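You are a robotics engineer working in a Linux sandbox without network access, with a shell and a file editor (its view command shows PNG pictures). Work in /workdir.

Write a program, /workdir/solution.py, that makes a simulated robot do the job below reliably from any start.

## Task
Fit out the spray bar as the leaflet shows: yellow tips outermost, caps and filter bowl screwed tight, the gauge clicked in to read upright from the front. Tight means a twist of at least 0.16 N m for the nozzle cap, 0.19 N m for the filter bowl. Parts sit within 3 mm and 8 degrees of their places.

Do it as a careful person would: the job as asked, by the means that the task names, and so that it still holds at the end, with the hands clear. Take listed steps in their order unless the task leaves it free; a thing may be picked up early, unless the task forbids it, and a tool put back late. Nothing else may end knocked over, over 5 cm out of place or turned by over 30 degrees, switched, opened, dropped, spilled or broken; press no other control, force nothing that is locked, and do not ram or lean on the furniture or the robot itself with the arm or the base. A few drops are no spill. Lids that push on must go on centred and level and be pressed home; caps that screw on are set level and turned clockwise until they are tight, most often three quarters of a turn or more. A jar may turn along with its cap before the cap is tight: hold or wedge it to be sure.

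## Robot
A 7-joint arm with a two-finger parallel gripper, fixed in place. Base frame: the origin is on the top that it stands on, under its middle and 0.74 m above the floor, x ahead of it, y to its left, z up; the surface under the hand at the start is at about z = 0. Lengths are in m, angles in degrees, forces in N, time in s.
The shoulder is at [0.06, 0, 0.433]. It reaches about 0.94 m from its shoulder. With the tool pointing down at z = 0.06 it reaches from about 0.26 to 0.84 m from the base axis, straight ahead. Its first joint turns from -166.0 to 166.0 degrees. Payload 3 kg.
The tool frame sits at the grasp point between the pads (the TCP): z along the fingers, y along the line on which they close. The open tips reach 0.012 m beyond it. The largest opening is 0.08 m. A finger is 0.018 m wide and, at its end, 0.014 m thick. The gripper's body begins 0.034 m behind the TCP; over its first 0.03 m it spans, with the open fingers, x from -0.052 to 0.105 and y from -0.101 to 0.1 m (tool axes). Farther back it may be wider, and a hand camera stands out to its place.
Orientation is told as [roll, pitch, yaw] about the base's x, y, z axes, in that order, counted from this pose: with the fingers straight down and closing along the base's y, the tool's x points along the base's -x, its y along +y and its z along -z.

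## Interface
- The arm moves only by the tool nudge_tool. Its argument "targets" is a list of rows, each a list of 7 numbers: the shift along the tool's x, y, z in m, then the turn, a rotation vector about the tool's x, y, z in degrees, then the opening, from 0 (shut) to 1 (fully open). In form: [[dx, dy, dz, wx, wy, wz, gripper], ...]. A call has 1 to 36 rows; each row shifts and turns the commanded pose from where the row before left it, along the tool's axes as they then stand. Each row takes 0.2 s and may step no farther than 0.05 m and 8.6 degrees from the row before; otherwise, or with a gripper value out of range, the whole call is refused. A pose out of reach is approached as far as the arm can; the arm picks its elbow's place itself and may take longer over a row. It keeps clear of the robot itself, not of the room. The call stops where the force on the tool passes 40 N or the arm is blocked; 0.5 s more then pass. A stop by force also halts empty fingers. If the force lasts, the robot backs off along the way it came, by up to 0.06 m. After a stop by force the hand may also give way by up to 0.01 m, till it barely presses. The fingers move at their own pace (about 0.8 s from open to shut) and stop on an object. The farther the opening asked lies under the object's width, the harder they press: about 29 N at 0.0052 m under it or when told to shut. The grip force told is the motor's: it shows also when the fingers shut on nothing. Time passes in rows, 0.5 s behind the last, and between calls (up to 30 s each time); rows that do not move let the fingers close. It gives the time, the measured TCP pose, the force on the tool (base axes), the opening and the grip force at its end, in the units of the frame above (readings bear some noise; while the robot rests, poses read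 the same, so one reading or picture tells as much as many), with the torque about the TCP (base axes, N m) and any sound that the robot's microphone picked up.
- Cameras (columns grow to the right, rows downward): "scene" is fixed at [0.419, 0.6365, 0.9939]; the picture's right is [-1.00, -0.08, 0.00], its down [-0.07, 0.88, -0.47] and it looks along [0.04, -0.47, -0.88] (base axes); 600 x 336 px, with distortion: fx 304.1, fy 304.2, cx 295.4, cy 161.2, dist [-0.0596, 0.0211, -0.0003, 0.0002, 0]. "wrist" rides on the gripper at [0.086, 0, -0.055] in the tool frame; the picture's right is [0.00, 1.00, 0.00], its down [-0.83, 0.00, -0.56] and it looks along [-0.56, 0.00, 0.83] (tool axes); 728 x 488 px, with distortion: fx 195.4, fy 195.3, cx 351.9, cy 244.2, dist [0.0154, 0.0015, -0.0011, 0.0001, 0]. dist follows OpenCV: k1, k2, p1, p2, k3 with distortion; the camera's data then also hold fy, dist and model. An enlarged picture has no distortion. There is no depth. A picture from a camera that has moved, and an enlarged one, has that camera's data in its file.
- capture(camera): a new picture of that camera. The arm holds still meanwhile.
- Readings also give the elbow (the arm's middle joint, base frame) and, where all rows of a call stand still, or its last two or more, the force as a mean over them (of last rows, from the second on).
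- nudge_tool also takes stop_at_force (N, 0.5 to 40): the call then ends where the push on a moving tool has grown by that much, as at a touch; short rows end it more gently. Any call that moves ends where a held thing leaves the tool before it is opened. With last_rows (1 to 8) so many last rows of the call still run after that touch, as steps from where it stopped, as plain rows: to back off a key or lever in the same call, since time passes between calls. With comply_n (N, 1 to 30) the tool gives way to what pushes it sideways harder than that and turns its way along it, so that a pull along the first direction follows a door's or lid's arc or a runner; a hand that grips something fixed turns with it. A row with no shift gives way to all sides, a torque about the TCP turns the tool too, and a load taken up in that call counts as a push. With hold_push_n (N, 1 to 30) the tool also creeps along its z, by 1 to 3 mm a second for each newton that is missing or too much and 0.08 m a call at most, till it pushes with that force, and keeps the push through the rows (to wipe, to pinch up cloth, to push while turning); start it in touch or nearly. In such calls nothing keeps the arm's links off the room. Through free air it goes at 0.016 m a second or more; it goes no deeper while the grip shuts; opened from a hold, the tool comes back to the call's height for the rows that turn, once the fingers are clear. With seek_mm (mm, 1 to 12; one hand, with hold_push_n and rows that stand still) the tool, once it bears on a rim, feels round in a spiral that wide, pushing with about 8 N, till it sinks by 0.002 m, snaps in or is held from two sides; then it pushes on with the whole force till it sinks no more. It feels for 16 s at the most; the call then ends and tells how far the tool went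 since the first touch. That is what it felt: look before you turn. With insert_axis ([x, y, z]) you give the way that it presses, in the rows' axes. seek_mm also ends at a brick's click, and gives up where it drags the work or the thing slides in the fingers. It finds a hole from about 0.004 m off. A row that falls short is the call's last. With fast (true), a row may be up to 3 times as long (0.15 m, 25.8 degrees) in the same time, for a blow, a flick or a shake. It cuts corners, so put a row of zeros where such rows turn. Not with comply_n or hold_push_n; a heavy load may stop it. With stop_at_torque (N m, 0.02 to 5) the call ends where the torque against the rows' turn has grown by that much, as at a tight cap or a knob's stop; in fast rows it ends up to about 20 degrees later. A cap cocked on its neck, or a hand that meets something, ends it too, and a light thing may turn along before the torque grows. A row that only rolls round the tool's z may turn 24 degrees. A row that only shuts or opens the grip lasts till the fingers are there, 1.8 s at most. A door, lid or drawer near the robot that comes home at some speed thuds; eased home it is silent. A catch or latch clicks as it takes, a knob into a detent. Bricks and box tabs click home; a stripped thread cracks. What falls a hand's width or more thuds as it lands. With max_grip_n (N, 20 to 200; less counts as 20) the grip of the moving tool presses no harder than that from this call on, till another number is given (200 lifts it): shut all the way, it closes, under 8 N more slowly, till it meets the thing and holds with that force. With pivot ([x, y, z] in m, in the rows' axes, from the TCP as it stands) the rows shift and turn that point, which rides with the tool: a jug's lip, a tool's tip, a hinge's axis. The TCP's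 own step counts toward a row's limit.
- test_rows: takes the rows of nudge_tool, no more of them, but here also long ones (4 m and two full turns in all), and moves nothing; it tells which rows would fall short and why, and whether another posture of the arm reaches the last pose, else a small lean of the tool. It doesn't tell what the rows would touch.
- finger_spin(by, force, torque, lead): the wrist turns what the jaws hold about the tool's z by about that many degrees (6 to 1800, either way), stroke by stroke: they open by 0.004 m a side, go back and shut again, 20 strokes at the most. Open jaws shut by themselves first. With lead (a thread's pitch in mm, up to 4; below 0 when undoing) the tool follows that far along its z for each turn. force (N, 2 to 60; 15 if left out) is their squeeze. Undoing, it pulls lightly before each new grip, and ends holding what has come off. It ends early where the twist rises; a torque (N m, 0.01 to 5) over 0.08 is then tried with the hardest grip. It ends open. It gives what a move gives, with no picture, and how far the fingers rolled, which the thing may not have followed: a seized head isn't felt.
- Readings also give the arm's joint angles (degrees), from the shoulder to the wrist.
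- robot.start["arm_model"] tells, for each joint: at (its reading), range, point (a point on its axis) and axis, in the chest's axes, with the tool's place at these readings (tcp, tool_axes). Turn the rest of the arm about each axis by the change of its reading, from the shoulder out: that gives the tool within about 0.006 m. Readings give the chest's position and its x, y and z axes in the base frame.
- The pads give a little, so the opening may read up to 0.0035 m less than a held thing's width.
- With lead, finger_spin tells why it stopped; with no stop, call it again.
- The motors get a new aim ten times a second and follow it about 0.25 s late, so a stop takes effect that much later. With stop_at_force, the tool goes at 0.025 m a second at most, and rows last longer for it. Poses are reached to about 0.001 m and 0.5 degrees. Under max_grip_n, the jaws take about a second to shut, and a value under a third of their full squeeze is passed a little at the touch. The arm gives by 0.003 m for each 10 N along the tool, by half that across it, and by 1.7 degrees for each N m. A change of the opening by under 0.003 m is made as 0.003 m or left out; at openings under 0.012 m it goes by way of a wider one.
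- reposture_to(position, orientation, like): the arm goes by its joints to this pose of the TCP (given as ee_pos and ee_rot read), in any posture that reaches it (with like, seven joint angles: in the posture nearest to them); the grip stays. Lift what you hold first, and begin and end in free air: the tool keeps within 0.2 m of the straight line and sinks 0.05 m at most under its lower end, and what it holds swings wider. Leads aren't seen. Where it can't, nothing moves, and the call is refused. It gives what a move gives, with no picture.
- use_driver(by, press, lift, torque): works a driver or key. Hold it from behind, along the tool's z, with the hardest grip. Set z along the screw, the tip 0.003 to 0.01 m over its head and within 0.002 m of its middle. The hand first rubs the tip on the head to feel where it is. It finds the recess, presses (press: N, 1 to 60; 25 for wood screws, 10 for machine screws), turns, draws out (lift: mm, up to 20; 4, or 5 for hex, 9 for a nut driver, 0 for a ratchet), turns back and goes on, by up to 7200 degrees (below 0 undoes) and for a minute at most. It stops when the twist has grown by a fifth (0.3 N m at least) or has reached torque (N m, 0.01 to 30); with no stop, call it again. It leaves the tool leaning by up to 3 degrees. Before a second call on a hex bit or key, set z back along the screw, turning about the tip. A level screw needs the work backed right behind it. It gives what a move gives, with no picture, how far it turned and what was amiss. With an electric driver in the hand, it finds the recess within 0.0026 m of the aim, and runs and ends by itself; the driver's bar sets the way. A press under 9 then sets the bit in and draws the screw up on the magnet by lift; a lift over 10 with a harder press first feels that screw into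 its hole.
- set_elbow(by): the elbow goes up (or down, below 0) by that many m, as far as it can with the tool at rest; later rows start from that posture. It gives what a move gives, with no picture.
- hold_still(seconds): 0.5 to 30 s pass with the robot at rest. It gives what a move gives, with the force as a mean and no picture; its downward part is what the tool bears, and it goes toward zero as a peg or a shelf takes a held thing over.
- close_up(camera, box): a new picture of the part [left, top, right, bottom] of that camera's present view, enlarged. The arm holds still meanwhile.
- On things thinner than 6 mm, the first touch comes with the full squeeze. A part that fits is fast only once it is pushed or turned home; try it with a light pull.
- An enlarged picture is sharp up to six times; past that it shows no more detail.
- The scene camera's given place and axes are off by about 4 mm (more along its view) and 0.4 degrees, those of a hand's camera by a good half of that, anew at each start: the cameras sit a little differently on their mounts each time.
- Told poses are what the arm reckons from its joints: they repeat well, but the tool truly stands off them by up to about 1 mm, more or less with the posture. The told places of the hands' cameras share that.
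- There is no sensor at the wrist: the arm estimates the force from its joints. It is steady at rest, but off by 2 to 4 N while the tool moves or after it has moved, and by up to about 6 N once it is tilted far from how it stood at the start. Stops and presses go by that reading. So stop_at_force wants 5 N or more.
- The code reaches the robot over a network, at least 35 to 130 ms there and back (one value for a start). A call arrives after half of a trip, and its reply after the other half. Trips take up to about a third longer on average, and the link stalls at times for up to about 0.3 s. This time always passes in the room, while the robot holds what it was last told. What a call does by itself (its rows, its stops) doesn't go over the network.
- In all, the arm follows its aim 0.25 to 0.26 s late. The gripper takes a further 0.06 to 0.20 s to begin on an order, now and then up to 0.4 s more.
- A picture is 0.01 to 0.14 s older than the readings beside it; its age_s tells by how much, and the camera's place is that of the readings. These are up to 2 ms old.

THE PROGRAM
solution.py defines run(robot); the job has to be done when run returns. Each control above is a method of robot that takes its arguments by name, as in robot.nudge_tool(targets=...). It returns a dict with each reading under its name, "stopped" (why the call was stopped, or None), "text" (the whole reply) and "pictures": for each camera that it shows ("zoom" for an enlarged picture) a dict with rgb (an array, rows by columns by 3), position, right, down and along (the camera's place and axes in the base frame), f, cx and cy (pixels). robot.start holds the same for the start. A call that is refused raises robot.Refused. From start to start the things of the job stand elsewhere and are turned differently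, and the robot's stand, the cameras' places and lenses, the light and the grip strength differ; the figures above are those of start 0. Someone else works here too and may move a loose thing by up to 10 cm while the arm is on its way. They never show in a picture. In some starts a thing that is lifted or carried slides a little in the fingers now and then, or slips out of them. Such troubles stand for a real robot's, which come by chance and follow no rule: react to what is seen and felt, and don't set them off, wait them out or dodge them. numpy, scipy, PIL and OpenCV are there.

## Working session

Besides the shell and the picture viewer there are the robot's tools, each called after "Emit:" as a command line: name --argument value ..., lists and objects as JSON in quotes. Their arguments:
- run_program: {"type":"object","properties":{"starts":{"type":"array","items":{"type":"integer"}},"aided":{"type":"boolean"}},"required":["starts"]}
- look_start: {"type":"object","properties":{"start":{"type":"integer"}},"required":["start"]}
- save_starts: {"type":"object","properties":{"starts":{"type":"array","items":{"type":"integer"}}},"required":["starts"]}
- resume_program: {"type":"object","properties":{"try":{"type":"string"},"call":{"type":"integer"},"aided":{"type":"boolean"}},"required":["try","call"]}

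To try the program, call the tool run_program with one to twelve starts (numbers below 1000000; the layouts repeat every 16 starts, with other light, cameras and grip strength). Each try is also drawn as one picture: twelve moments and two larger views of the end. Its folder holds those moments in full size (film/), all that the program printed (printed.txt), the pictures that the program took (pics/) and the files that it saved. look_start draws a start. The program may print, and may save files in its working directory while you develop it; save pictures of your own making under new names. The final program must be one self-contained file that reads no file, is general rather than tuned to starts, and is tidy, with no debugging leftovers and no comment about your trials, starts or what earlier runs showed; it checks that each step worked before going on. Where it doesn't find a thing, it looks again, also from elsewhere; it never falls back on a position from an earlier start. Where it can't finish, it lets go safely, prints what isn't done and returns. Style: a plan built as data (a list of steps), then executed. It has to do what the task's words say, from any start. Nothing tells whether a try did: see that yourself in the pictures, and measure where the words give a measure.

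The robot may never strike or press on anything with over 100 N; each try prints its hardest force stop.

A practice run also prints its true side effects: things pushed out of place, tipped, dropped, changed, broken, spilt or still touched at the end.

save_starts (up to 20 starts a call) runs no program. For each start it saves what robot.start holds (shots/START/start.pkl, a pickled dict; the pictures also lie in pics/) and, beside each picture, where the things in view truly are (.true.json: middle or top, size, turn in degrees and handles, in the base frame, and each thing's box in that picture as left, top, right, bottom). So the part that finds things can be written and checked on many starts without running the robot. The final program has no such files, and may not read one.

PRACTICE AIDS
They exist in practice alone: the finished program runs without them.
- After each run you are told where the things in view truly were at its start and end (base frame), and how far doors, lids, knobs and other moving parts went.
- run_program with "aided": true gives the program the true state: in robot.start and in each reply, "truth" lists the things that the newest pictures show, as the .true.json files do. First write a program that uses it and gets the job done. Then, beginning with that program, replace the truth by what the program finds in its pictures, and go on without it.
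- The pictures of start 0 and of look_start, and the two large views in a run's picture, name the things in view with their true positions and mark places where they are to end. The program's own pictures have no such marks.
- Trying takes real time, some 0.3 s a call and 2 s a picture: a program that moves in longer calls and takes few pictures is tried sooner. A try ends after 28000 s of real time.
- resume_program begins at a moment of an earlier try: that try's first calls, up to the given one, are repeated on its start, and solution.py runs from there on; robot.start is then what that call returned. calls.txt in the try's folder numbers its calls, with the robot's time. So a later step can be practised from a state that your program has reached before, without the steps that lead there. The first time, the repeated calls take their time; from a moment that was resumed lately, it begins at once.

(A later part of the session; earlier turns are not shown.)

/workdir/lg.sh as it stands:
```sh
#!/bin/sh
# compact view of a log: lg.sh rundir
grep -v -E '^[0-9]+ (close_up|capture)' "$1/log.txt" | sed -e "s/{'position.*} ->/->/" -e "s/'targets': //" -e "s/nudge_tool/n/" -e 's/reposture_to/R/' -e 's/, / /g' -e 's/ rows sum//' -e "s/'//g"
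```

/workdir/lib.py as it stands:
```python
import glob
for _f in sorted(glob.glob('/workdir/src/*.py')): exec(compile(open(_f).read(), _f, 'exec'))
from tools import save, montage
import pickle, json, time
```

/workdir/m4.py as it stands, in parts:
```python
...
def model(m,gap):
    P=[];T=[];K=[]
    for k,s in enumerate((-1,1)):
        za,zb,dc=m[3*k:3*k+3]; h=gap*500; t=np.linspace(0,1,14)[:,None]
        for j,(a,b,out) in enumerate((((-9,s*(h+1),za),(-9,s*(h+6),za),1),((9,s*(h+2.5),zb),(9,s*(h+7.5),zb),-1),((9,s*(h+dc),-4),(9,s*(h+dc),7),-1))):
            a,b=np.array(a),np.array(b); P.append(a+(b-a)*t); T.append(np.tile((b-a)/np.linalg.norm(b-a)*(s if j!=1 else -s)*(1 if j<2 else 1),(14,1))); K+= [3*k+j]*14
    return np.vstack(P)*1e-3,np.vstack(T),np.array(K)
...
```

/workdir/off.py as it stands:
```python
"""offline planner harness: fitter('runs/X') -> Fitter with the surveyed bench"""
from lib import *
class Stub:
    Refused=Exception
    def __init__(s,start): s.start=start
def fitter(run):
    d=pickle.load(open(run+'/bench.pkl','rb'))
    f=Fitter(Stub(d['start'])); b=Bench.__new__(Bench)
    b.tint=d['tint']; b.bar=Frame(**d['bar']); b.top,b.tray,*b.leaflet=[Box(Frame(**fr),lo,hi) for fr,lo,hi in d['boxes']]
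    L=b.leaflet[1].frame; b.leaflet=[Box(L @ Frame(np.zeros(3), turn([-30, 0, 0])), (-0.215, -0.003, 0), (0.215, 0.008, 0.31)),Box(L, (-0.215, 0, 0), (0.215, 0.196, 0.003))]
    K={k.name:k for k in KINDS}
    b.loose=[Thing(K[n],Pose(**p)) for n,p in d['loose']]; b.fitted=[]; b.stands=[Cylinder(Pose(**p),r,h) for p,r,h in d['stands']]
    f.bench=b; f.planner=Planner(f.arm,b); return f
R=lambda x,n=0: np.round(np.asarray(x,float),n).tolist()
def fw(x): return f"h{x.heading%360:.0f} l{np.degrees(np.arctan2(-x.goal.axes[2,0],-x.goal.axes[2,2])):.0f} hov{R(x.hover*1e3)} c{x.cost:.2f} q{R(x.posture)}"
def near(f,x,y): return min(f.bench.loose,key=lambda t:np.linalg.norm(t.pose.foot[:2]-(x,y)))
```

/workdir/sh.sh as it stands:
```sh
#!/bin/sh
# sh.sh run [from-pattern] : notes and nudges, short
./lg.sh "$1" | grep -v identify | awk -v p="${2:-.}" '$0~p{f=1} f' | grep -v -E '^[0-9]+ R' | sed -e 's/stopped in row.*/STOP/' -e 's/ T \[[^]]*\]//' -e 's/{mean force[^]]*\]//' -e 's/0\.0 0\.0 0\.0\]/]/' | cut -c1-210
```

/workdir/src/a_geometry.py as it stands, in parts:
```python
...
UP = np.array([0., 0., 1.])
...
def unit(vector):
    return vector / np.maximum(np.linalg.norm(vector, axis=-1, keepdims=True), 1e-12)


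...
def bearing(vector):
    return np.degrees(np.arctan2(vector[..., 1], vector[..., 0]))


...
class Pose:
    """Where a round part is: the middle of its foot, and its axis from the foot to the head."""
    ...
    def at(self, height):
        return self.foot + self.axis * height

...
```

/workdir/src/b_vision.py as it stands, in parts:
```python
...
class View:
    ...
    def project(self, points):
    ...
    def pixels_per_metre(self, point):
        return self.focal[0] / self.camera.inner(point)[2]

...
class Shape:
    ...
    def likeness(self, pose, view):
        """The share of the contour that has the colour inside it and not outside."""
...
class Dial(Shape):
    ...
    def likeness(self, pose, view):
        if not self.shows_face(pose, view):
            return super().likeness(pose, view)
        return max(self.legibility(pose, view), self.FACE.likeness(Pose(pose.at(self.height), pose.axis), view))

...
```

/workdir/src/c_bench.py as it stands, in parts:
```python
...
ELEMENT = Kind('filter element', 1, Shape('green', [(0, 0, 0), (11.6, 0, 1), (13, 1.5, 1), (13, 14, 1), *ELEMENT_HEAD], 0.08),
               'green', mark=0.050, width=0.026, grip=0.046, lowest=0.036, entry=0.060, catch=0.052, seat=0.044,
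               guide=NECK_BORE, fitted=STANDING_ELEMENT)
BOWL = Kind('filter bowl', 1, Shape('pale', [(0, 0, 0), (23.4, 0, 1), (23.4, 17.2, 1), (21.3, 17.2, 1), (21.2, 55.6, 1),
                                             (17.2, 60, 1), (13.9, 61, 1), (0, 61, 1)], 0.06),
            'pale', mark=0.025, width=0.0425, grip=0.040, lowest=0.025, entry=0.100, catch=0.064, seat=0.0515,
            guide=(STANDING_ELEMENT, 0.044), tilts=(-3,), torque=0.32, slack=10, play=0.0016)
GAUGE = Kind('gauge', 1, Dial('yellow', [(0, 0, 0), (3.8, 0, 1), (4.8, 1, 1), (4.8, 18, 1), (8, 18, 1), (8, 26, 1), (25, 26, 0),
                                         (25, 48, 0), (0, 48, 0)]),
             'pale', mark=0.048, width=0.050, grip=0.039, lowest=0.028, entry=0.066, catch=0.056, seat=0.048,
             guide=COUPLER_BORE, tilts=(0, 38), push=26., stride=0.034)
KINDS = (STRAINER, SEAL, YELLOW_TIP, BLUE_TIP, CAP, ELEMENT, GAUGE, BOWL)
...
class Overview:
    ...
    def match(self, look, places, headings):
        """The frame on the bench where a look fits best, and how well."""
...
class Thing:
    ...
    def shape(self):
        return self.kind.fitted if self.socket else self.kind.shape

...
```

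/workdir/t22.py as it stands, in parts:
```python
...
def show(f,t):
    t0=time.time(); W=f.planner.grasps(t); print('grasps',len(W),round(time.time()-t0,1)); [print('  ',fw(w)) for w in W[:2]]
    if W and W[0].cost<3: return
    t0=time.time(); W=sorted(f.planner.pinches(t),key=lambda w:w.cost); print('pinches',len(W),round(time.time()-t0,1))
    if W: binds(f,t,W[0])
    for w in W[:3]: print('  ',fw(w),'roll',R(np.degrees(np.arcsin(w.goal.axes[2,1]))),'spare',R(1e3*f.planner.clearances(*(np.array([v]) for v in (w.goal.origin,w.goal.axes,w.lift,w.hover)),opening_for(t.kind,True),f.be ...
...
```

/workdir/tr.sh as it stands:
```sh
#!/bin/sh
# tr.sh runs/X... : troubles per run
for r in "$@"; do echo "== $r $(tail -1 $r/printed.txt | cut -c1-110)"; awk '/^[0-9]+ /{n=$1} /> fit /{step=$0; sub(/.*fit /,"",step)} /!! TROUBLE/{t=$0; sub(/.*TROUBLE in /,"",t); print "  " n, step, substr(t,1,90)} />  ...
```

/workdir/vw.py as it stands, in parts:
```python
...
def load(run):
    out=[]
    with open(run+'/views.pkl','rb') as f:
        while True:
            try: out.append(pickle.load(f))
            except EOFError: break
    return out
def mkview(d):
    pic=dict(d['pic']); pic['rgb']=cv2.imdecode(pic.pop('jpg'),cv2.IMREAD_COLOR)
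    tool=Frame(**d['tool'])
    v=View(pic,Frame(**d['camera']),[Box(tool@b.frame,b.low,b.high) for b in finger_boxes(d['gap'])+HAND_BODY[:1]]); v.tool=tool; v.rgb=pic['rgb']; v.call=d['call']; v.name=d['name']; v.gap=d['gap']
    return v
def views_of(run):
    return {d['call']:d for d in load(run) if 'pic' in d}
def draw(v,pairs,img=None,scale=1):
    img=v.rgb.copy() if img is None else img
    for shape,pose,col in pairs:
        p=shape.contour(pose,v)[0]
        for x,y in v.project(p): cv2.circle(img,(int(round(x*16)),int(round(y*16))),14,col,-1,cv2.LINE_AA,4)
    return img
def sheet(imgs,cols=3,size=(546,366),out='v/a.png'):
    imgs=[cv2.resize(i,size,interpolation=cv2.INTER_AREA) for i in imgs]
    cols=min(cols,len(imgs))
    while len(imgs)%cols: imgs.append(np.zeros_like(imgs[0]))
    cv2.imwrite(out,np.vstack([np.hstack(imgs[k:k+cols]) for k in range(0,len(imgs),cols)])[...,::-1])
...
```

View /workdir/v/a.png

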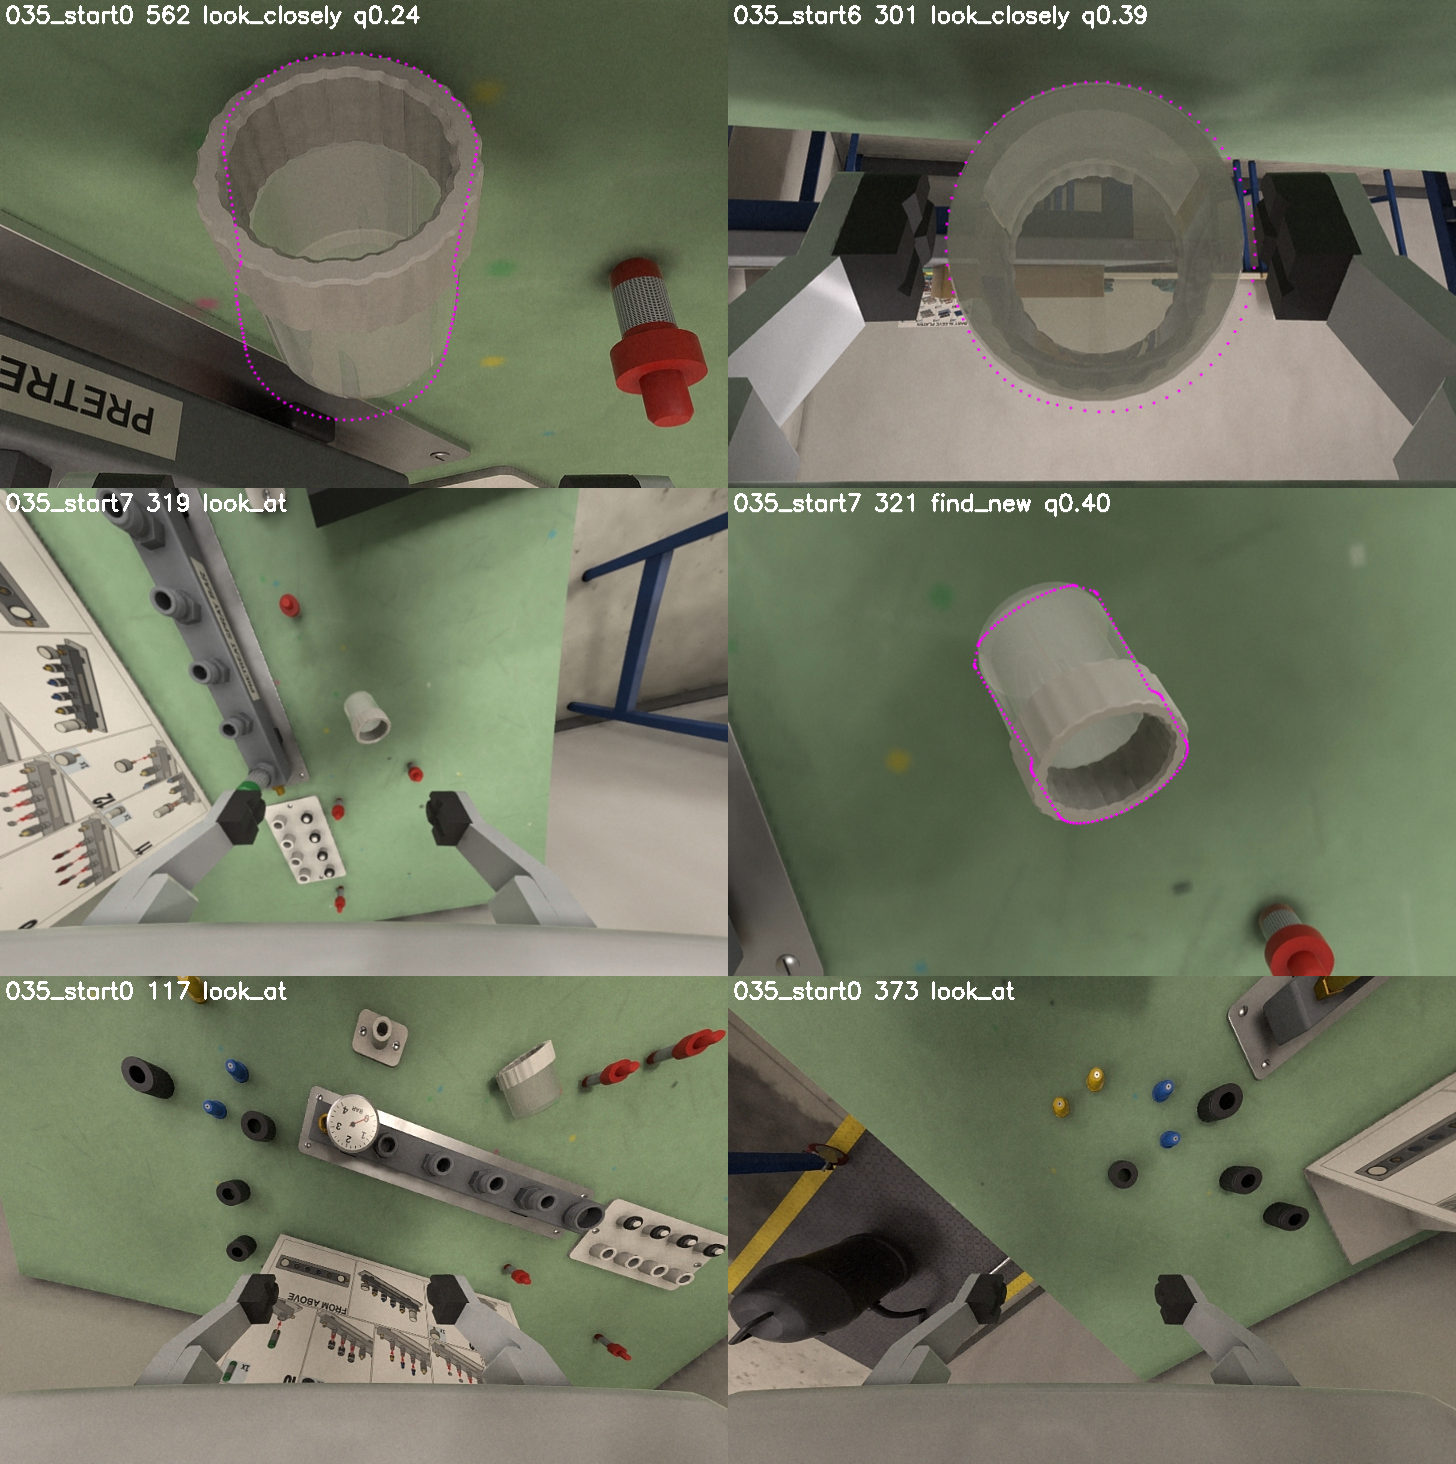

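```bash
cd /workdir && ./sh.sh runs/035_start8 "DROPTEST lift filter el" | grep -E "#" | grep -v -E "notice|search|> look_at|> recover|> take|> lower|> put" | head -48 | cut -c1-200; python - <<'E'
from vw import *
V=views_of('runs/035_start7')
for c,d in V.items():
    if 315<c<480 and d['name']=='look_at': print(c,[(t['centre'],t['tilt'],t['yaw']) for t in d['truth'] if 'bowl' in t['name']],end=' ')
E
```

```text
  # !! TROUBLE in DROPTEST lift filter element [401.3 134.2 121.0]
  # !! TROUBLE in put dropped
  # choose (filter element neck) -> (filter elementP[388.3 135.7 13.0]ax[-0.991 0.131 0.004] Way(ASKEW at [363.1 139.4 17.7] h329 l-4 hov[0.0 0.0 67.0] c-8.97 q[16.0 25.0 6.0 160.0 1.0 -2.0 52.0])) 30
  # locate SgreenP[388.3 135.7 13.0]ax[-0.991 0.131 0.004]->(P[397.1 133.3 13.1]ax[-0.991 0.131 0.003] 0.0625) TRUE none
  # !! TROUBLE in take the filter element is no longer where it was
  # choose (filter element neck) -> (filter elementP[264.8 183.0 14.0]ax[0.851 -0.526 -0.019] Way(ASKEW at [281.7 172.6 18.6] h149 l-33 hov[0.0 0.0 66.0] c-10.07 q[25.0 24.0 19.0 159.0 -104.0 41.0 -3.
  # locate SgreenP[264.8 183.0 14.0]ax[0.851 -0.526 -0.019]->(P[264.7 182.5 13.2]ax[0.85 -0.526 -0.018] 0.981) TRUE element d[0.5 0.2 0.3] tilt 90 yaw -122.0
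  # locate SgreenP[264.9 182.4 14.0]ax[0.851 -0.526 -0.019]->(P[264.7 182.3 13.2]ax[0.85 -0.526 -0.013] 0.918) TRUE element d[0.5 0.5 0.2] tilt 90 yaw -122.0
  # measure_load like 0.92 d[-36.1 -1.6 55.0] P[-19.0 -0.3 -7.2]ax[0.829 0.006 0.559] lean -124.0 tilt 91.1 TRUE none
  # way_to_socket (neck) -> None 
  # > set_down ()
  # measure_load like 0.92 d[97.2 -37.0 148.4] P[-19.0 -0.3 -7.2]ax[0.829 0.006 0.559] lean -124.0 tilt 91.0 TRUE none
  # choose (filter element neck) -> (filter elementP[284.7 347.8 13.0]ax[-0.259 -0.966 0.0] Way(at [272.7 303.0 16.0] h75 l-28 hov[0.0 0.0 68.0] c1.64 q[68.0 30.0 -9.0 139.0 -5.0 38.0 -12.0])) 4.2s
  # locate SgreenP[284.7 347.8 13.0]ax[-0.259 -0.966 0.0]->(P[287.8 346.9 13.4]ax[-0.363 -0.932 0.005] 0.968) TRUE element d[0.3 0.2 -0.6] tilt 90 yaw 159.0
  # !! TROUBLE in take the way to the filter element is not free
  # choose (filter element neck) -> (filter elementP[287.8 346.9 13.4]ax[-0.363 -0.932 0.005] Way(at [271.1 304.0 16.1] h69 l-44 hov[0.0 0.0 67.0] c1.33 q[60.0 37.0 -2.0 126.0 -7.0 61.0 -4.0])) 4.5s
  # locate SgreenP[287.8 346.9 13.4]ax[-0.363 -0.932 0.005]->(P[288.1 347.1 13.2]ax[-0.364 -0.931 -0.006] 0.987) TRUE element d[0.1 0.0 0.0] tilt 90 yaw 159.0
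  # locate SgreenP[288.1 347.1 13.2]ax[-0.364 -0.931 -0.006]->(P[288.2 347.0 12.4]ax[-0.367 -0.93 0.003] 1) TRUE element d[0.1 0.0 0.6] tilt 90 yaw 159.0
  # measure_load like 1.00 d[0.2 0.2 -0.1] P[-35.0 0.0 -29.3]ax[0.722 0.0 0.692] lean -133.8 tilt 89.8 TRUE element d[-0.2 0.2 0.3] tilt 90 yaw 159.0
  # way_to_socket (neck) -> None 
  # > set_down ()
  # measure_load like 1.00 d[0.1 0.1 -0.0] P[-35.0 0.0 -29.3]ax[0.722 -0.0 0.692] lean -133.8 tilt 90.0 TRUE element d[0.1 -0.2 -0.0] tilt 90 yaw 150.0
  # choose (filter element neck) -> (filter elementP[293.8 363.8 13.0]ax[-0.5 -0.866 0.0] Way(at [270.6 323.6 16.0] h60 l-28 hov[0.0 0.0 68.0] c1.78 q[59.0 31.0 -1.0 135.0 -1.0 42.0 -2.0])) 4.3s
  # locate SgreenP[293.8 363.8 13.0]ax[-0.5 -0.866 0.0]->(P[296.1 362.2 13.5]ax[-0.5 -0.866 0.005] 0.962) TRUE element d[-0.1 0.0 -0.7] tilt 90 yaw 150.0
  # locate SgreenP[296.1 362.2 13.5]ax[-0.5 -0.866 0.005]->(P[296.3 362.2 13.1]ax[-0.501 -0.865 0.003] 1) TRUE element d[-0.2 -0.0 -0.2] tilt 90 yaw 150.0
  # measure_load like 1.00 d[0.4 0.1 -0.2] P[-42.3 -0.0 -18.6]ax[0.883 0.0 0.47] lean -118.0 tilt 89.8 TRUE element d[-0.5 0.3 -0.4] tilt 90 yaw 150.0
  # way_to_socket (neck) -> None 
  # > set_down ()
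  # measure_load like 1.00 d[0.4 0.1 -0.1] P[-42.3 0.0 -18.6]ax[0.883 -0.0 0.47] lean -118.0 tilt 90.1 TRUE element d[-0.3 -0.4 -0.2] tilt 90 yaw 160.0
  # choose (filter element neck) -> (filter elementP[285.6 367.5 13.0]ax[-0.259 -0.966 0.0] Way(at [273.7 323.1 16.4] h75 l-0 hov[0.0 0.0 68.0] c0.83 q[57.0 27.0 0.0 153.0 0.0 -0.0 -18.0])) 4.5s
  # locate SgreenP[285.6 367.5 13.0]ax[-0.259 -0.966 0.0]->(P[289.4 366.0 13.4]ax[-0.34 -0.94 0.003] 0.948) TRUE element d[0.1 0.3 -0.5] tilt 90 yaw 160.0
  # !! TROUBLE in take the way to the filter element is not free
  # choose (filter element neck) -> (filter elementP[289.4 366.0 13.4]ax[-0.34 -0.94 0.003] Way(at [273.9 323.1 16.9] h70 l-8 hov[0.0 0.0 67.0] c1.66 q[60.0 27.0 -3.0 149.0 -2.0 12.0 -11.0])) 4.5s
  # locate SgreenP[289.4 366.0 13.4]ax[-0.34 -0.94 0.003]->(P[289.6 366.2 13.1]ax[-0.34 -0.94 0.004] 0.951) TRUE element d[-0.1 0.2 -0.2] tilt 90 yaw 160.0
  # locate SgreenP[289.6 366.2 13.1]ax[-0.34 -0.94 0.004]->(P[289.4 366.1 13.5]ax[-0.342 -0.94 -0.004] 0.797) TRUE element d[0.1 0.2 -0.4] tilt 90 yaw 160.0
  # measure_load like 0.98 d[0.4 0.2 -0.4] P[-40.0 0.0 23.0]ax[0.891 -0.0 -0.454] lean -63.0 tilt 55.0 TRUE element d[1.3 3.7 9.3] tilt 90 yaw 160.0
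  # way_to_socket (neck) -> Way(at [591.8 241.6 90.1] h90 l-63 hov[0.0 45.0 32.0] c0.41 q[55.0 66.0 -19.0 71.0 -26.0 90.0 -39.0]) 
  # measure_load like 1.00 d[0.1 0.3 -0.1] P[-40.0 -0.0 23.0]ax[0.891 -0.0 -0.454] lean -63.0 tilt 0.2 TRUE element d[0.0 9.9 1.6] tilt 145 yaw 130.0
  # locate SdarkP[591.8 239.3 59.0]->(P[591.4 238.8 59.1] 0.863) TRUE none
  # push_down (F[591.4 241.1 90.1] h90.0 7) -> 0.0153 
  # !! TROUBLE in put the filter element does not go into place
  # way_to_socket (neck) -> Way(at [591.4 237.0 90.1] h260 l-63 hov[-8.0 -44.0 32.0] c0.61 q[-59.0 80.0 60.0 129.0 4.0 10.0 70.0]) 
  # measure_load like 0.99 d[-0.2 0.7 -0.3] P[-40.0 0.0 23.0]ax[0.891 -0.0 -0.454] lean -63.0 tilt 0.3 TRUE element d[-1.2 -10.1 0.7] tilt 145 yaw -60.0
  # locate SdarkP[591.8 239.3 59.0]->(P[592.3 238.2 59.2] 0.818) TRUE none
  # push_down (F[591.9 236.0 90.1] h260.0 7) -> 0.0157 
  # !! TROUBLE in put the filter element does not go into place
  # way_to_socket (neck) -> Way(at [589.8 240.4 90.1] h150 l-63 hov[-39.0 22.0 32.0] c0.65 q[109.0 82.0 -59.0 130.0 3.0 7.0 -76.0]) 
  # measure_load like 1.00 d[0.4 0.6 0.0] P[-40.0 0.0 23.0]ax[0.891 -0.0 -0.454] lean -63.0 tilt 0.3 TRUE element d[-9.1 4.5 1.3] tilt 145 yaw -170.0
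319 [] 331 [([0.145, 0.396, 0.034], 146, -109.0)] 341 [] 351 [] 359 [] 369 [([0.145, 0.396, 0.034], 146, -109.0)] 375 [] 379 [] 383 [] 391 [] 400 [([0.145, 0.396, 0.034], 146, -109.0)] 405 [] 410 [([0.145, 0.396, 0.034], 146, -109.0)] 417 [([0.145, 0.396, 0.034], 146, -109.0)] 423 [([0.145, 0.396, 0.034], 146, -109.0)] 429 [([0.145, 0.396, 0.034], 146, -109.0)] 433 [([0.145, 0.396, 0.034], 146, -109.0)] 439 [] 447 [([0.145, 0.396, 0.034], 146, -109.0)] 457 [] 465 [] 473 [] 
```

```bash
cd /workdir && cat t29.py; grep -n -E "measure_load|locate" runs/035_start8/log.txt | head -0; python vw.py runs/035_start8 | tr ' ' '\n' | awk -F: '$1>285 && $1<430' | tr '\n' ' '; python vw.py runs/035_start8 322 333 399 404 409 415 -s
```

```text
"""replays measure_load with Shape.follow on saved views"""
from vw import *
import lib
from t28 import truth,R
K={'strainer':STRAINER,'seal':SEAL,'cap':CAP,'element':ELEMENT,'bowl':BOWL,'gauge':GAUGE}
def cases(runs):
  for run in runs:
    D=load(run); ref=None; first=False
    for d in D:
        if 'pic' not in d: continue
        tool=Frame(**d['tool'])
        if d['name']=='look_closely':
            t=truth(d,d['point']); first=bool(t and np.linalg.norm(d['point']-tool.origin)<.03)
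            if first: ref=tool.inner(t['centre'])
        if d['name']=='measure_load' and first:
            first=False; t=truth(d,d['point']); fits=[f for f in D if f.get('fit')==d['call']]
            if not t or not fits: continue
            n=t['name'].split(); kind=K.get(n[-1]) or (YELLOW_TIP if 'yellow' in n else BLUE_TIP)
            yield run,d,kind,Pose(**fits[0]['start']),(tool.inner(t['centre'])-ref),t['tilt']
if __name__=='__main__':
  E={}
  for run,d,kind,exp,moved,tilt in cases(sys.argv[1:]):
    v=mkview(d); p=kind.held.follow(exp,v,kind.play); h=kind.shape.height/2
    got=(p.at(h)-exp.at(h))@v.tool.axes; err=(got-moved)[::2]*1e3; tl=angle_between(p.axis,UP)
    E.setdefault(kind.name,[]).append((*err,tl-tilt,kind.held.likeness(p,v)))
    if p is not exp: print(run[5:],d['call'],kind.name,'moved',R(moved[::2]*1e3),'tilt',tilt,'got',R(got[::2]*1e3),R(tl),'like',R(E[kind.name][-1][3],2))
  for k,e in E.items(): e=np.array(e); print(k,len(e),'rms',R(np.sqrt((e[:,:3]**2).mean(0))),'max',R(np.abs(e[:,:3]).max(0)),'like min',R(e[:,3].min(),2))
287:look_clos 292:look_at 298:take 300:look_clos 305:look_clos 316:lower 320:take 322:look_clos 327:look_at 331:take 333:look_clos 338:look_clos 344:measure_l 347:measure_l 354:lower 358:take 360:look_clos 365:look_clos 371:measure_l 374:measure_l 381:lower 386:take 388:look_clos 393:look_at 399:take 401:look_clos 406:look_clos 412:measure_l 416:measure_l 418:look_clos 
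```

View /workdir/v/a.png

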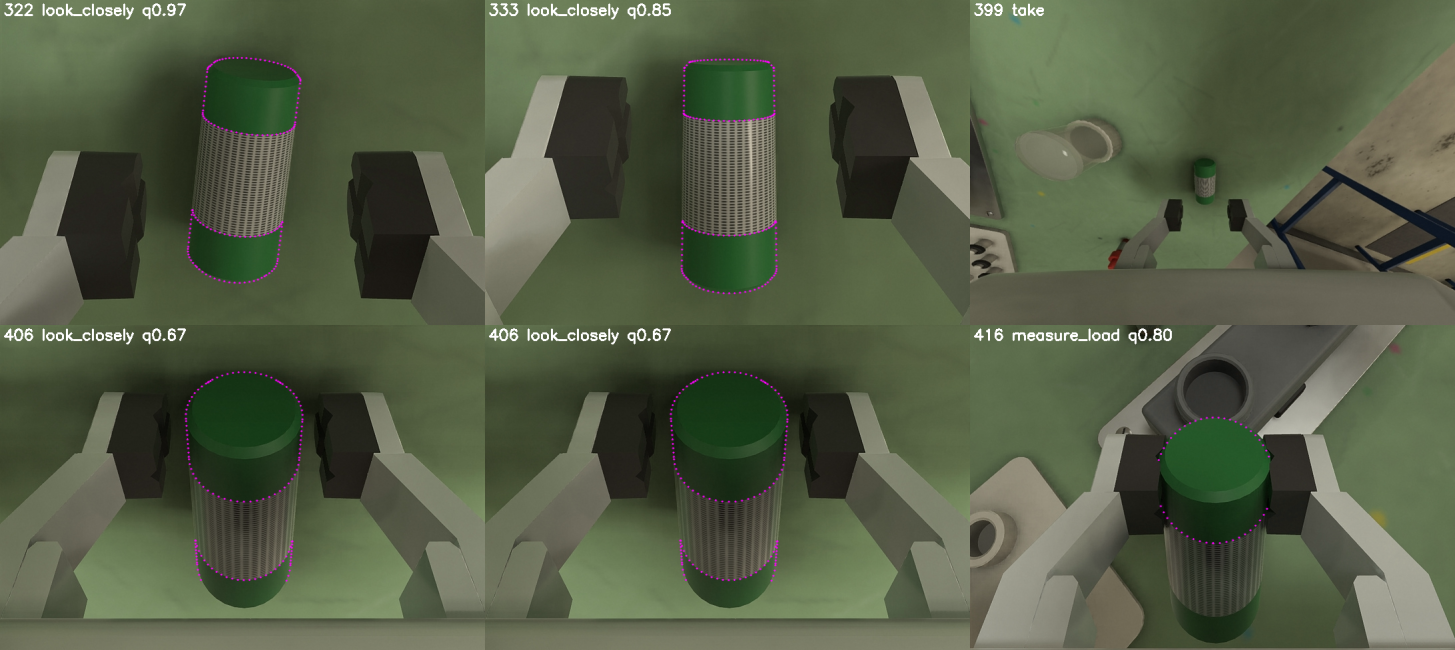

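```bash
cd /workdir && grep -E "identify filter el" runs/035_start3/log.txt | tail -2 | cut -c1-200; grep -E "identify filter bowl" runs/034_start15/log.txt | head -3| cut -c1-200; cat t22.py; python - <<'E'
from off import *
f=fitter('runs/034_start15'); b=f.bench
print([(t.kind.name,R(t.pose.foot*1e3),R(t.pose.axis,2)) for t in b.loose if t.kind in (BOWL,GAUGE,ELEMENT)], R(b.bar.origin*1e3), bearing(b.bar.axes[:,0]), f.arm.model.low, f.arm.model.high)
E
```

```text
  # identify filter element(P[875.3, -184.5, 0.5] 0.957)
  # identify filter element(P[891.5, -242.3, 13.4]ax[-0.26, 0.966, 0.002] 0.889)
  # identify filter bowl(P[144.3, 327.5, 23.5]ax[-0.668, 0.743, -0.049] 0.463)
  # identify filter bowl(P[155.5, 308.5, 24.1]ax[-0.499, 0.865, -0.047] 0.164)
  # identify filter bowl(P[-134.9, 312.2, 24.0]ax[0.04, -0.998, -0.042] 0.123)
from off import *
def show(f,t):
    t0=time.time(); W=f.planner.grasps(t); print('grasps',len(W),round(time.time()-t0,1)); [print('  ',fw(w)) for w in W[:2]]
    if W and W[0].cost<3: return
    t0=time.time(); W=sorted(f.planner.pinches(t),key=lambda w:w.cost); print('pinches',len(W),round(time.time()-t0,1))
    if W: binds(f,t,W[0])
    for w in W[:3]: print('  ',fw(w),'roll',R(np.degrees(np.arcsin(w.goal.axes[2,1]))),'spare',R(1e3*f.planner.clearances(*(np.array([v]) for v in (w.goal.origin,w.goal.axes,w.lift,w.hover)),opening_for(t.kind,True),f.bench.obstacles()),1),"bite",R(1e3*bite(t,w.goal.origin[None],w.goal.axes[None]),1),R(t.pose.inner(w.goal).at(t.kind.waist.mean())*1e3,1))
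def binds(f,t,w):
    b=f.bench; pts=np.vstack(hand_points(opening_for(t.kind,True),.004))
    nm=lambda o: 'stand' if o is STAND else 'top' if o is b.top else 'leaflet' if o in b.leaflet else f'cyl{R(o.pose.foot*1e3)}' if isinstance(o,Cylinder) else f'box{R(o.high*1e3)}'
    L=[]
    for o in [b.top]+b.obstacles():
        D=np.array([o.distance(w.goal.shifted(w.hover*s).outer(pts)) for s in np.linspace(0,1,9)]); k,i=np.unravel_index(D.argmin(),D.shape); L.append((R(D.min()*1e3,1),nm(o),int(k),R(pts[i]*1e3)))
    print('    ',sorted(L)[:5])
if __name__=='__main__':
    f=fitter('runs/023_start1'); t=Thing(STRAINER,Pose(np.array([.747,-.488,0]),UP)); f.bench.loose.append(t); show(f,t)
    f=fitter('runs/023_start2'); t=near(f,.155,.063); t.pose.foot[:]=(.155,.063,0)
    f.bench.loose=[x for x in f.bench.loose if x is t or x.kind not in (STRAINER,SEAL,BLUE_TIP,YELLOW_TIP)]; show(f,t); show(f,near(f,.3,.1))
[('filter element', [548.0, 633.0, 0.0], [0.0, -0.0, 1.0]), ('gauge', [191.0, 126.0, 6.0], [-0.0, -0.0, 1.0])] [301.0, 439.0, 0.0] -89.907063796988 [-164.  -99. -164.    6. -164.  -33. -209.] [164.  99. 164. 174. 164. 179. 119.]
```

```bash
cd /workdir && ./tr.sh runs/034_start15; grep -E "identify filter bowl" runs/034_start15/log.txt | awk '{q=$NF; gsub(/\)/,"",q); if(q>0.4) print}' | head -8| cut -c1-200; cat > t33.py <<'E'
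from t22 import *
f=fitter('runs/035_start3'); t=near(f,.875,-.185); t.pose=Pose(np.array([.8915,-.2423,.013]),np.array([-.26,.966,0])); show(f,t)
t.pose=Pose(t.pose.at(.056),-t.pose.axis); show(f,t)
f=fitter('runs/034_start15'); f.bench.loose=[x for x in f.bench.loose if x.kind in (GAUGE,)]
t=Thing(BOWL,Pose(np.array([.1443,.3305,.025]),unit(np.array([-.616,.788,-.05])))); f.bench.loose.append(t); show(f,t)
E
python t33.py
```

```text
== runs/034_start15 Stopped because the hand has no way to the filter bowl. Not done: filter bowl on neck, gauge on coupler
  189 REFUSED reposture_to {'position': [0.306, 0.373, 0.328], 'orientation': [0.0, 10.1, 60.0], 'like': [57.788, -3.572, -0.967, 137.451, -0.741, 56.198, -
  440 DROP in nudge_tool
  693 (filter bowl neck) choose the hand has no way to the filter bowl
     x16
  # identify filter bowl(P[144.3, 327.5, 23.5]ax[-0.668, 0.743, -0.049] 0.463)
  # identify filter bowl(P[-99.2, 889.8, 23.9]ax[0.999, -0.04, -0.033] 0.631)
grasps 0 0.0
pinches 0 1.7
grasps 0 0.0
pinches 0 1.8
grasps 38 0.2
   h128 l-0 hov[0.0, 0.0, 58.0] c0.09 q[81.0, 27.0, 0.0, 156.0, -0.0, -3.0, -47.0]
   h128 l4 hov[0.0, 0.0, 58.0] c0.13 q[72.0, 27.0, 7.0, 157.0, 1.0, -7.0, -51.0]
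```

```bash
cd /workdir && cat > t34.py <<'E'
"""collects the find_new views with the kind sought, the logged result and the truth -> v/ident.pkl"""
from vw import *
import re,glob
out=[]
for run in sorted(glob.glob('runs/03[045]_start*')):
    V=views_of(run); n=0
    for l in open(run+'/log.txt'):
        m=re.match(r'(\d+) ',l)
        if m: n=int(m[1])
        m=re.match(r'  # identify ([a-z ]+)\(P(\[.*?\])(?:ax(\[.*?\]))? (.*)\)',l)
        if m and n in V:
            d=V[n]; kind=m[1]; foot=np.array(eval(m[2]))*1e-3; ax=np.array(eval(m[3])) if m[3] else UP
            T=[t for t in d['truth'] if 'centre' in t and kind.split()[-1] in t['name'] and (kind.split()[0] in t['name'] or 'tip' not in kind) and np.linalg.norm((t['centre']-d['point'])[:2])<.05]
            T.sort(key=lambda t:np.linalg.norm(t['centre']-d['point']))
            out.append(dict(run=run,d=d,kind=kind,foot=foot,ax=ax,q=float(m[4]),true=T[0] if T else None))
pickle.dump(out,open('v/ident.pkl','wb'))
K={k.name:k for k in KINDS}
for k in K:
    S=[o for o in out if o['kind']==k]
    err=lambda o: np.linalg.norm(o['foot']+o['ax']*K[k].shape.height/2-o['true']['centre'])
    tp=[o for o in S if o['true']]; fp=[o for o in S if not o['true']]
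    print(k,'true',len(tp),'q hist',np.histogram([o['q'] for o in tp],[-1,.3,.45,.55,.65,.75,.85,1.1])[0],'accepted but >6mm off',sum(o['q']>.55 and err(o)>.006 for o in tp),'| false',len(fp),np.histogram([o['q'] for o in fp],[-1,.3,.45,.55,.65,.75,.85,1.1])[0])
E
python t34.py
```

```text
strainer true 94 q hist [ 0  0  0  0 42 33 19] accepted but >6mm off 0 | false 1 [0 0 0 0 0 0 1]
seal true 93 q hist [ 0  0  0  1  0  0 92] accepted but >6mm off 7 | false 134 [130   1   2   0   0   0   1]
yellow tip true 67 q hist [ 0  0  0  0  0  0 67] accepted but >6mm off 0 | false 1 [0 0 0 0 0 0 1]
blue tip true 46 q hist [ 0  0  0  0  0  0 46] accepted but >6mm off 0 | false 1 [0 1 0 0 0 0 0]
cap true 85 q hist [ 0  0  0  0  0  3 82] accepted but >6mm off 0 | false 97 [57 17  6  1  1  0 15]
filter element true 31 q hist [ 0  0  1  2  3 11 14] accepted but >6mm off 1 | false 0 [0 0 0 0 0 0 0]
gauge true 26 q hist [19  2  0  0  0  0  5] accepted but >6mm off 0 | false 278 [243   8   2   1   1   0  23]
filter bowl true 61 q hist [18 31  0  2  1  2  7] accepted but >6mm off 0 | false 303 [178  59  39   7   6   6   8]
```

```bash
cd /workdir && cat > t35.py <<'E'
from vw import *
O=pickle.load(open('v/ident.pkl','rb')); K={k.name:k for k in KINDS}
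S=[o for o in O if o['kind']=='filter bowl' and o['q']>.45]; S.sort(key=lambda o:-o['q'])
seen=set(); imgs=[]
for o in S:
    key=(o['run'],*np.round(o['foot'][:2]/.05))
    if key in seen: continue
    seen.add(key); v=mkview(o['d']); p=Pose(o['foot'],unit(o['ax']))
    im=draw(v,[(BOWL.shape,p,(255,0,255))])
    cv2.putText(im,f"{o['run'][1:3]}_{o['run'][14:]}:{o['d']['call']} q{o['q']:.2f} l{BOWL.shape.likeness(p,v):.2f}".replace('un',o['run'][6:8]),(5,45),0,1.4,(255,255,0),3); imgs.append(im)
print(len(imgs)); sheet(imgs[:48],6,(273,183))
E
python t35.py
```

```text
40
```

View /workdir/v/a.png

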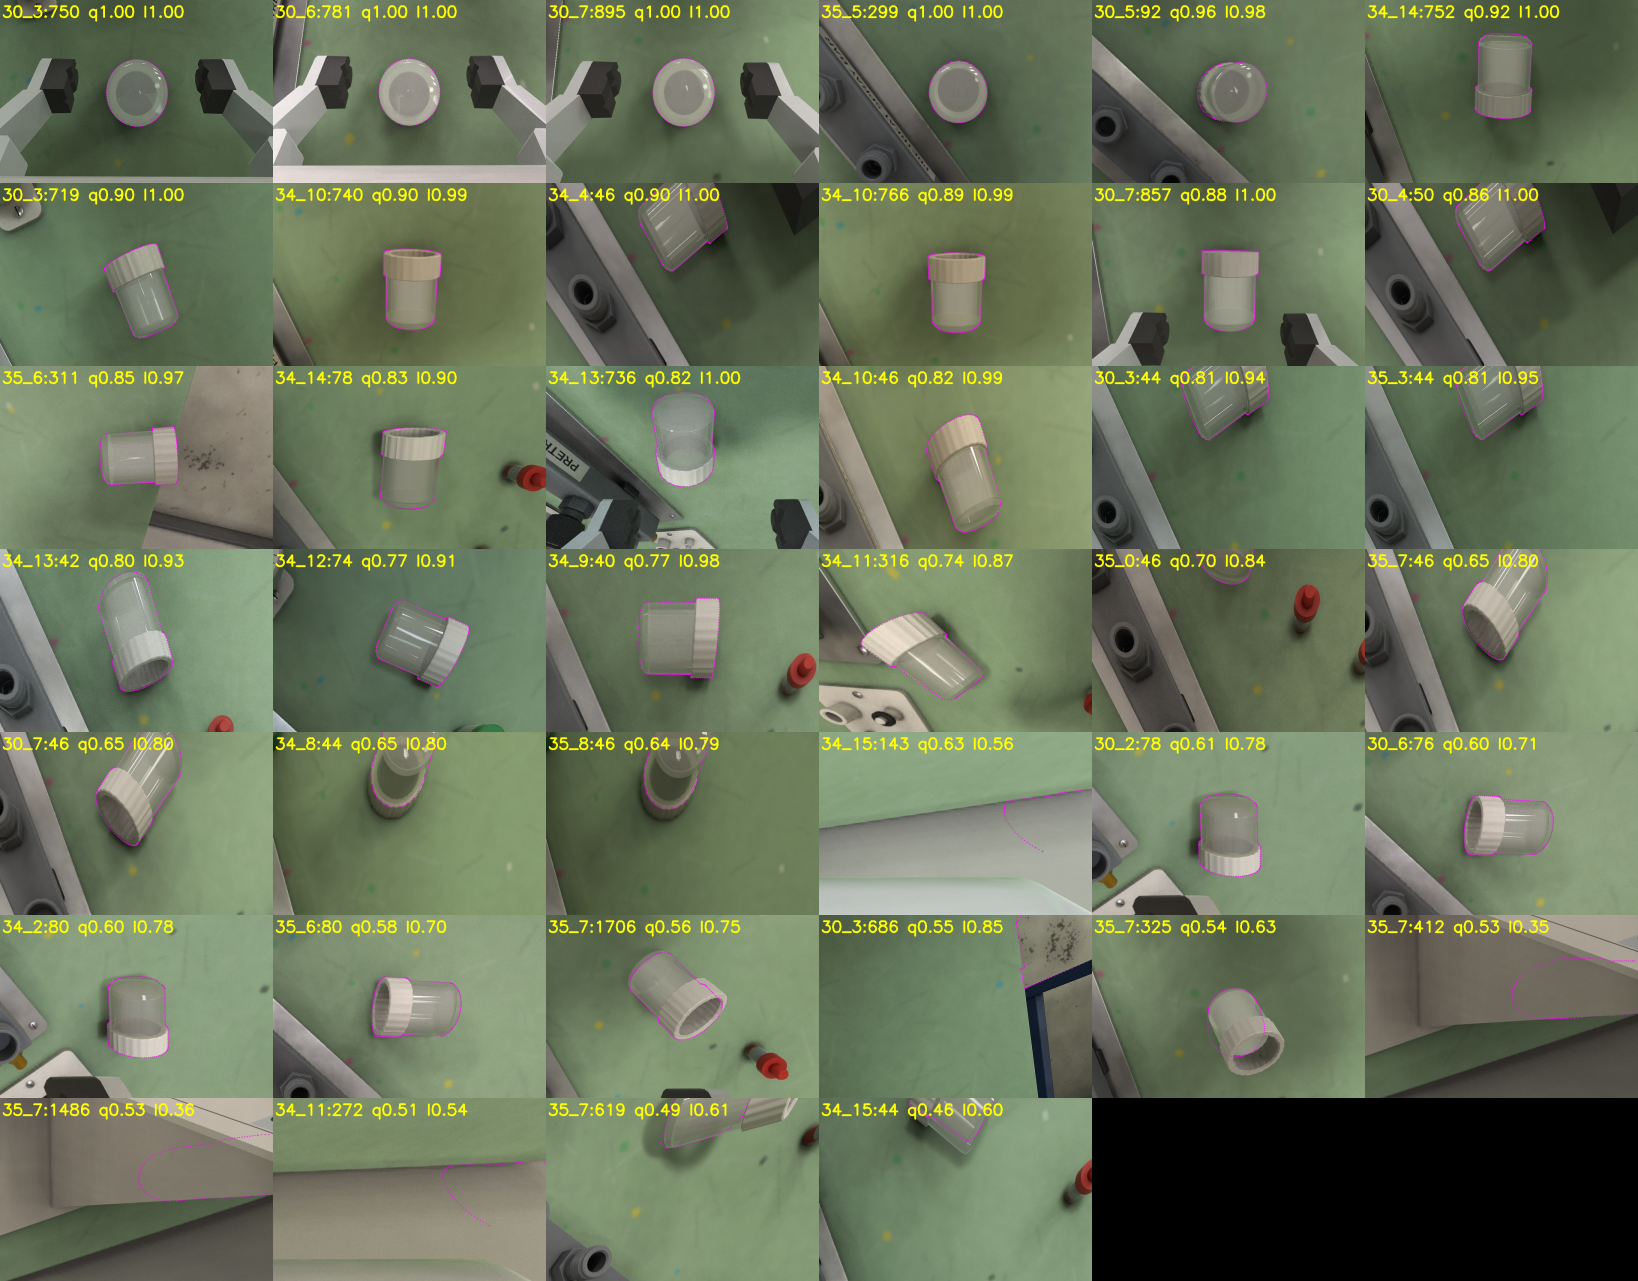

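```bash
cd /workdir && cat > t35.py <<'E'
from vw import *
O=pickle.load(open('v/ident.pkl','rb')); K={k.name:k for k in KINDS}
S=[o for o in O if o['kind']=='cap' and o['q']>.55]
imgs=[]
L=[o for o in S if o['ax'][2]<.9]; print(len(L),[(o['run'],o['d']['call'],o['ax']) for o in L])
def crop(v,c,g=.55):
    x,y=v.project(c); r=v.pixels_per_metre(c)*.028; k=300/(2*r); M=np.array([[k,0,150-k*x],[0,k,150-k*y]])
    return (255*(cv2.warpAffine(v.rgb,M,(300,300),flags=cv2.INTER_CUBIC)/255.)**g).astype(np.uint8)
for o in L+S[::9][:9]:
    v=mkview(o['d']); imgs.append(crop(v,o['foot']+o['ax']*.014))
for run in ('035_start7','035_start5','035_start6'):
    V=views_of('runs/'+run); ks=[c for c,d in V.items() if d['name'] in('look_closely','measure_load')][-6:-2]
    for c in ks: imgs.append(crop(mkview(V[c]),V[c]['point']))
sheet(imgs,6,(260,260))
E
python t35.py
```

```text
5 [('runs/030_start6', 72, array([ 0.,  0., -1.])), ('runs/030_start6', 649, array([ 0.177, -0.984, -0.01 ])), ('runs/034_start4', 888, array([-0.,  0., -1.])), ('runs/035_start5', 543, array([-1.   , -0.   , -0.018])), ('runs/035_start7', 1889, array([-0.032,  0.999, -0.023]))]
```

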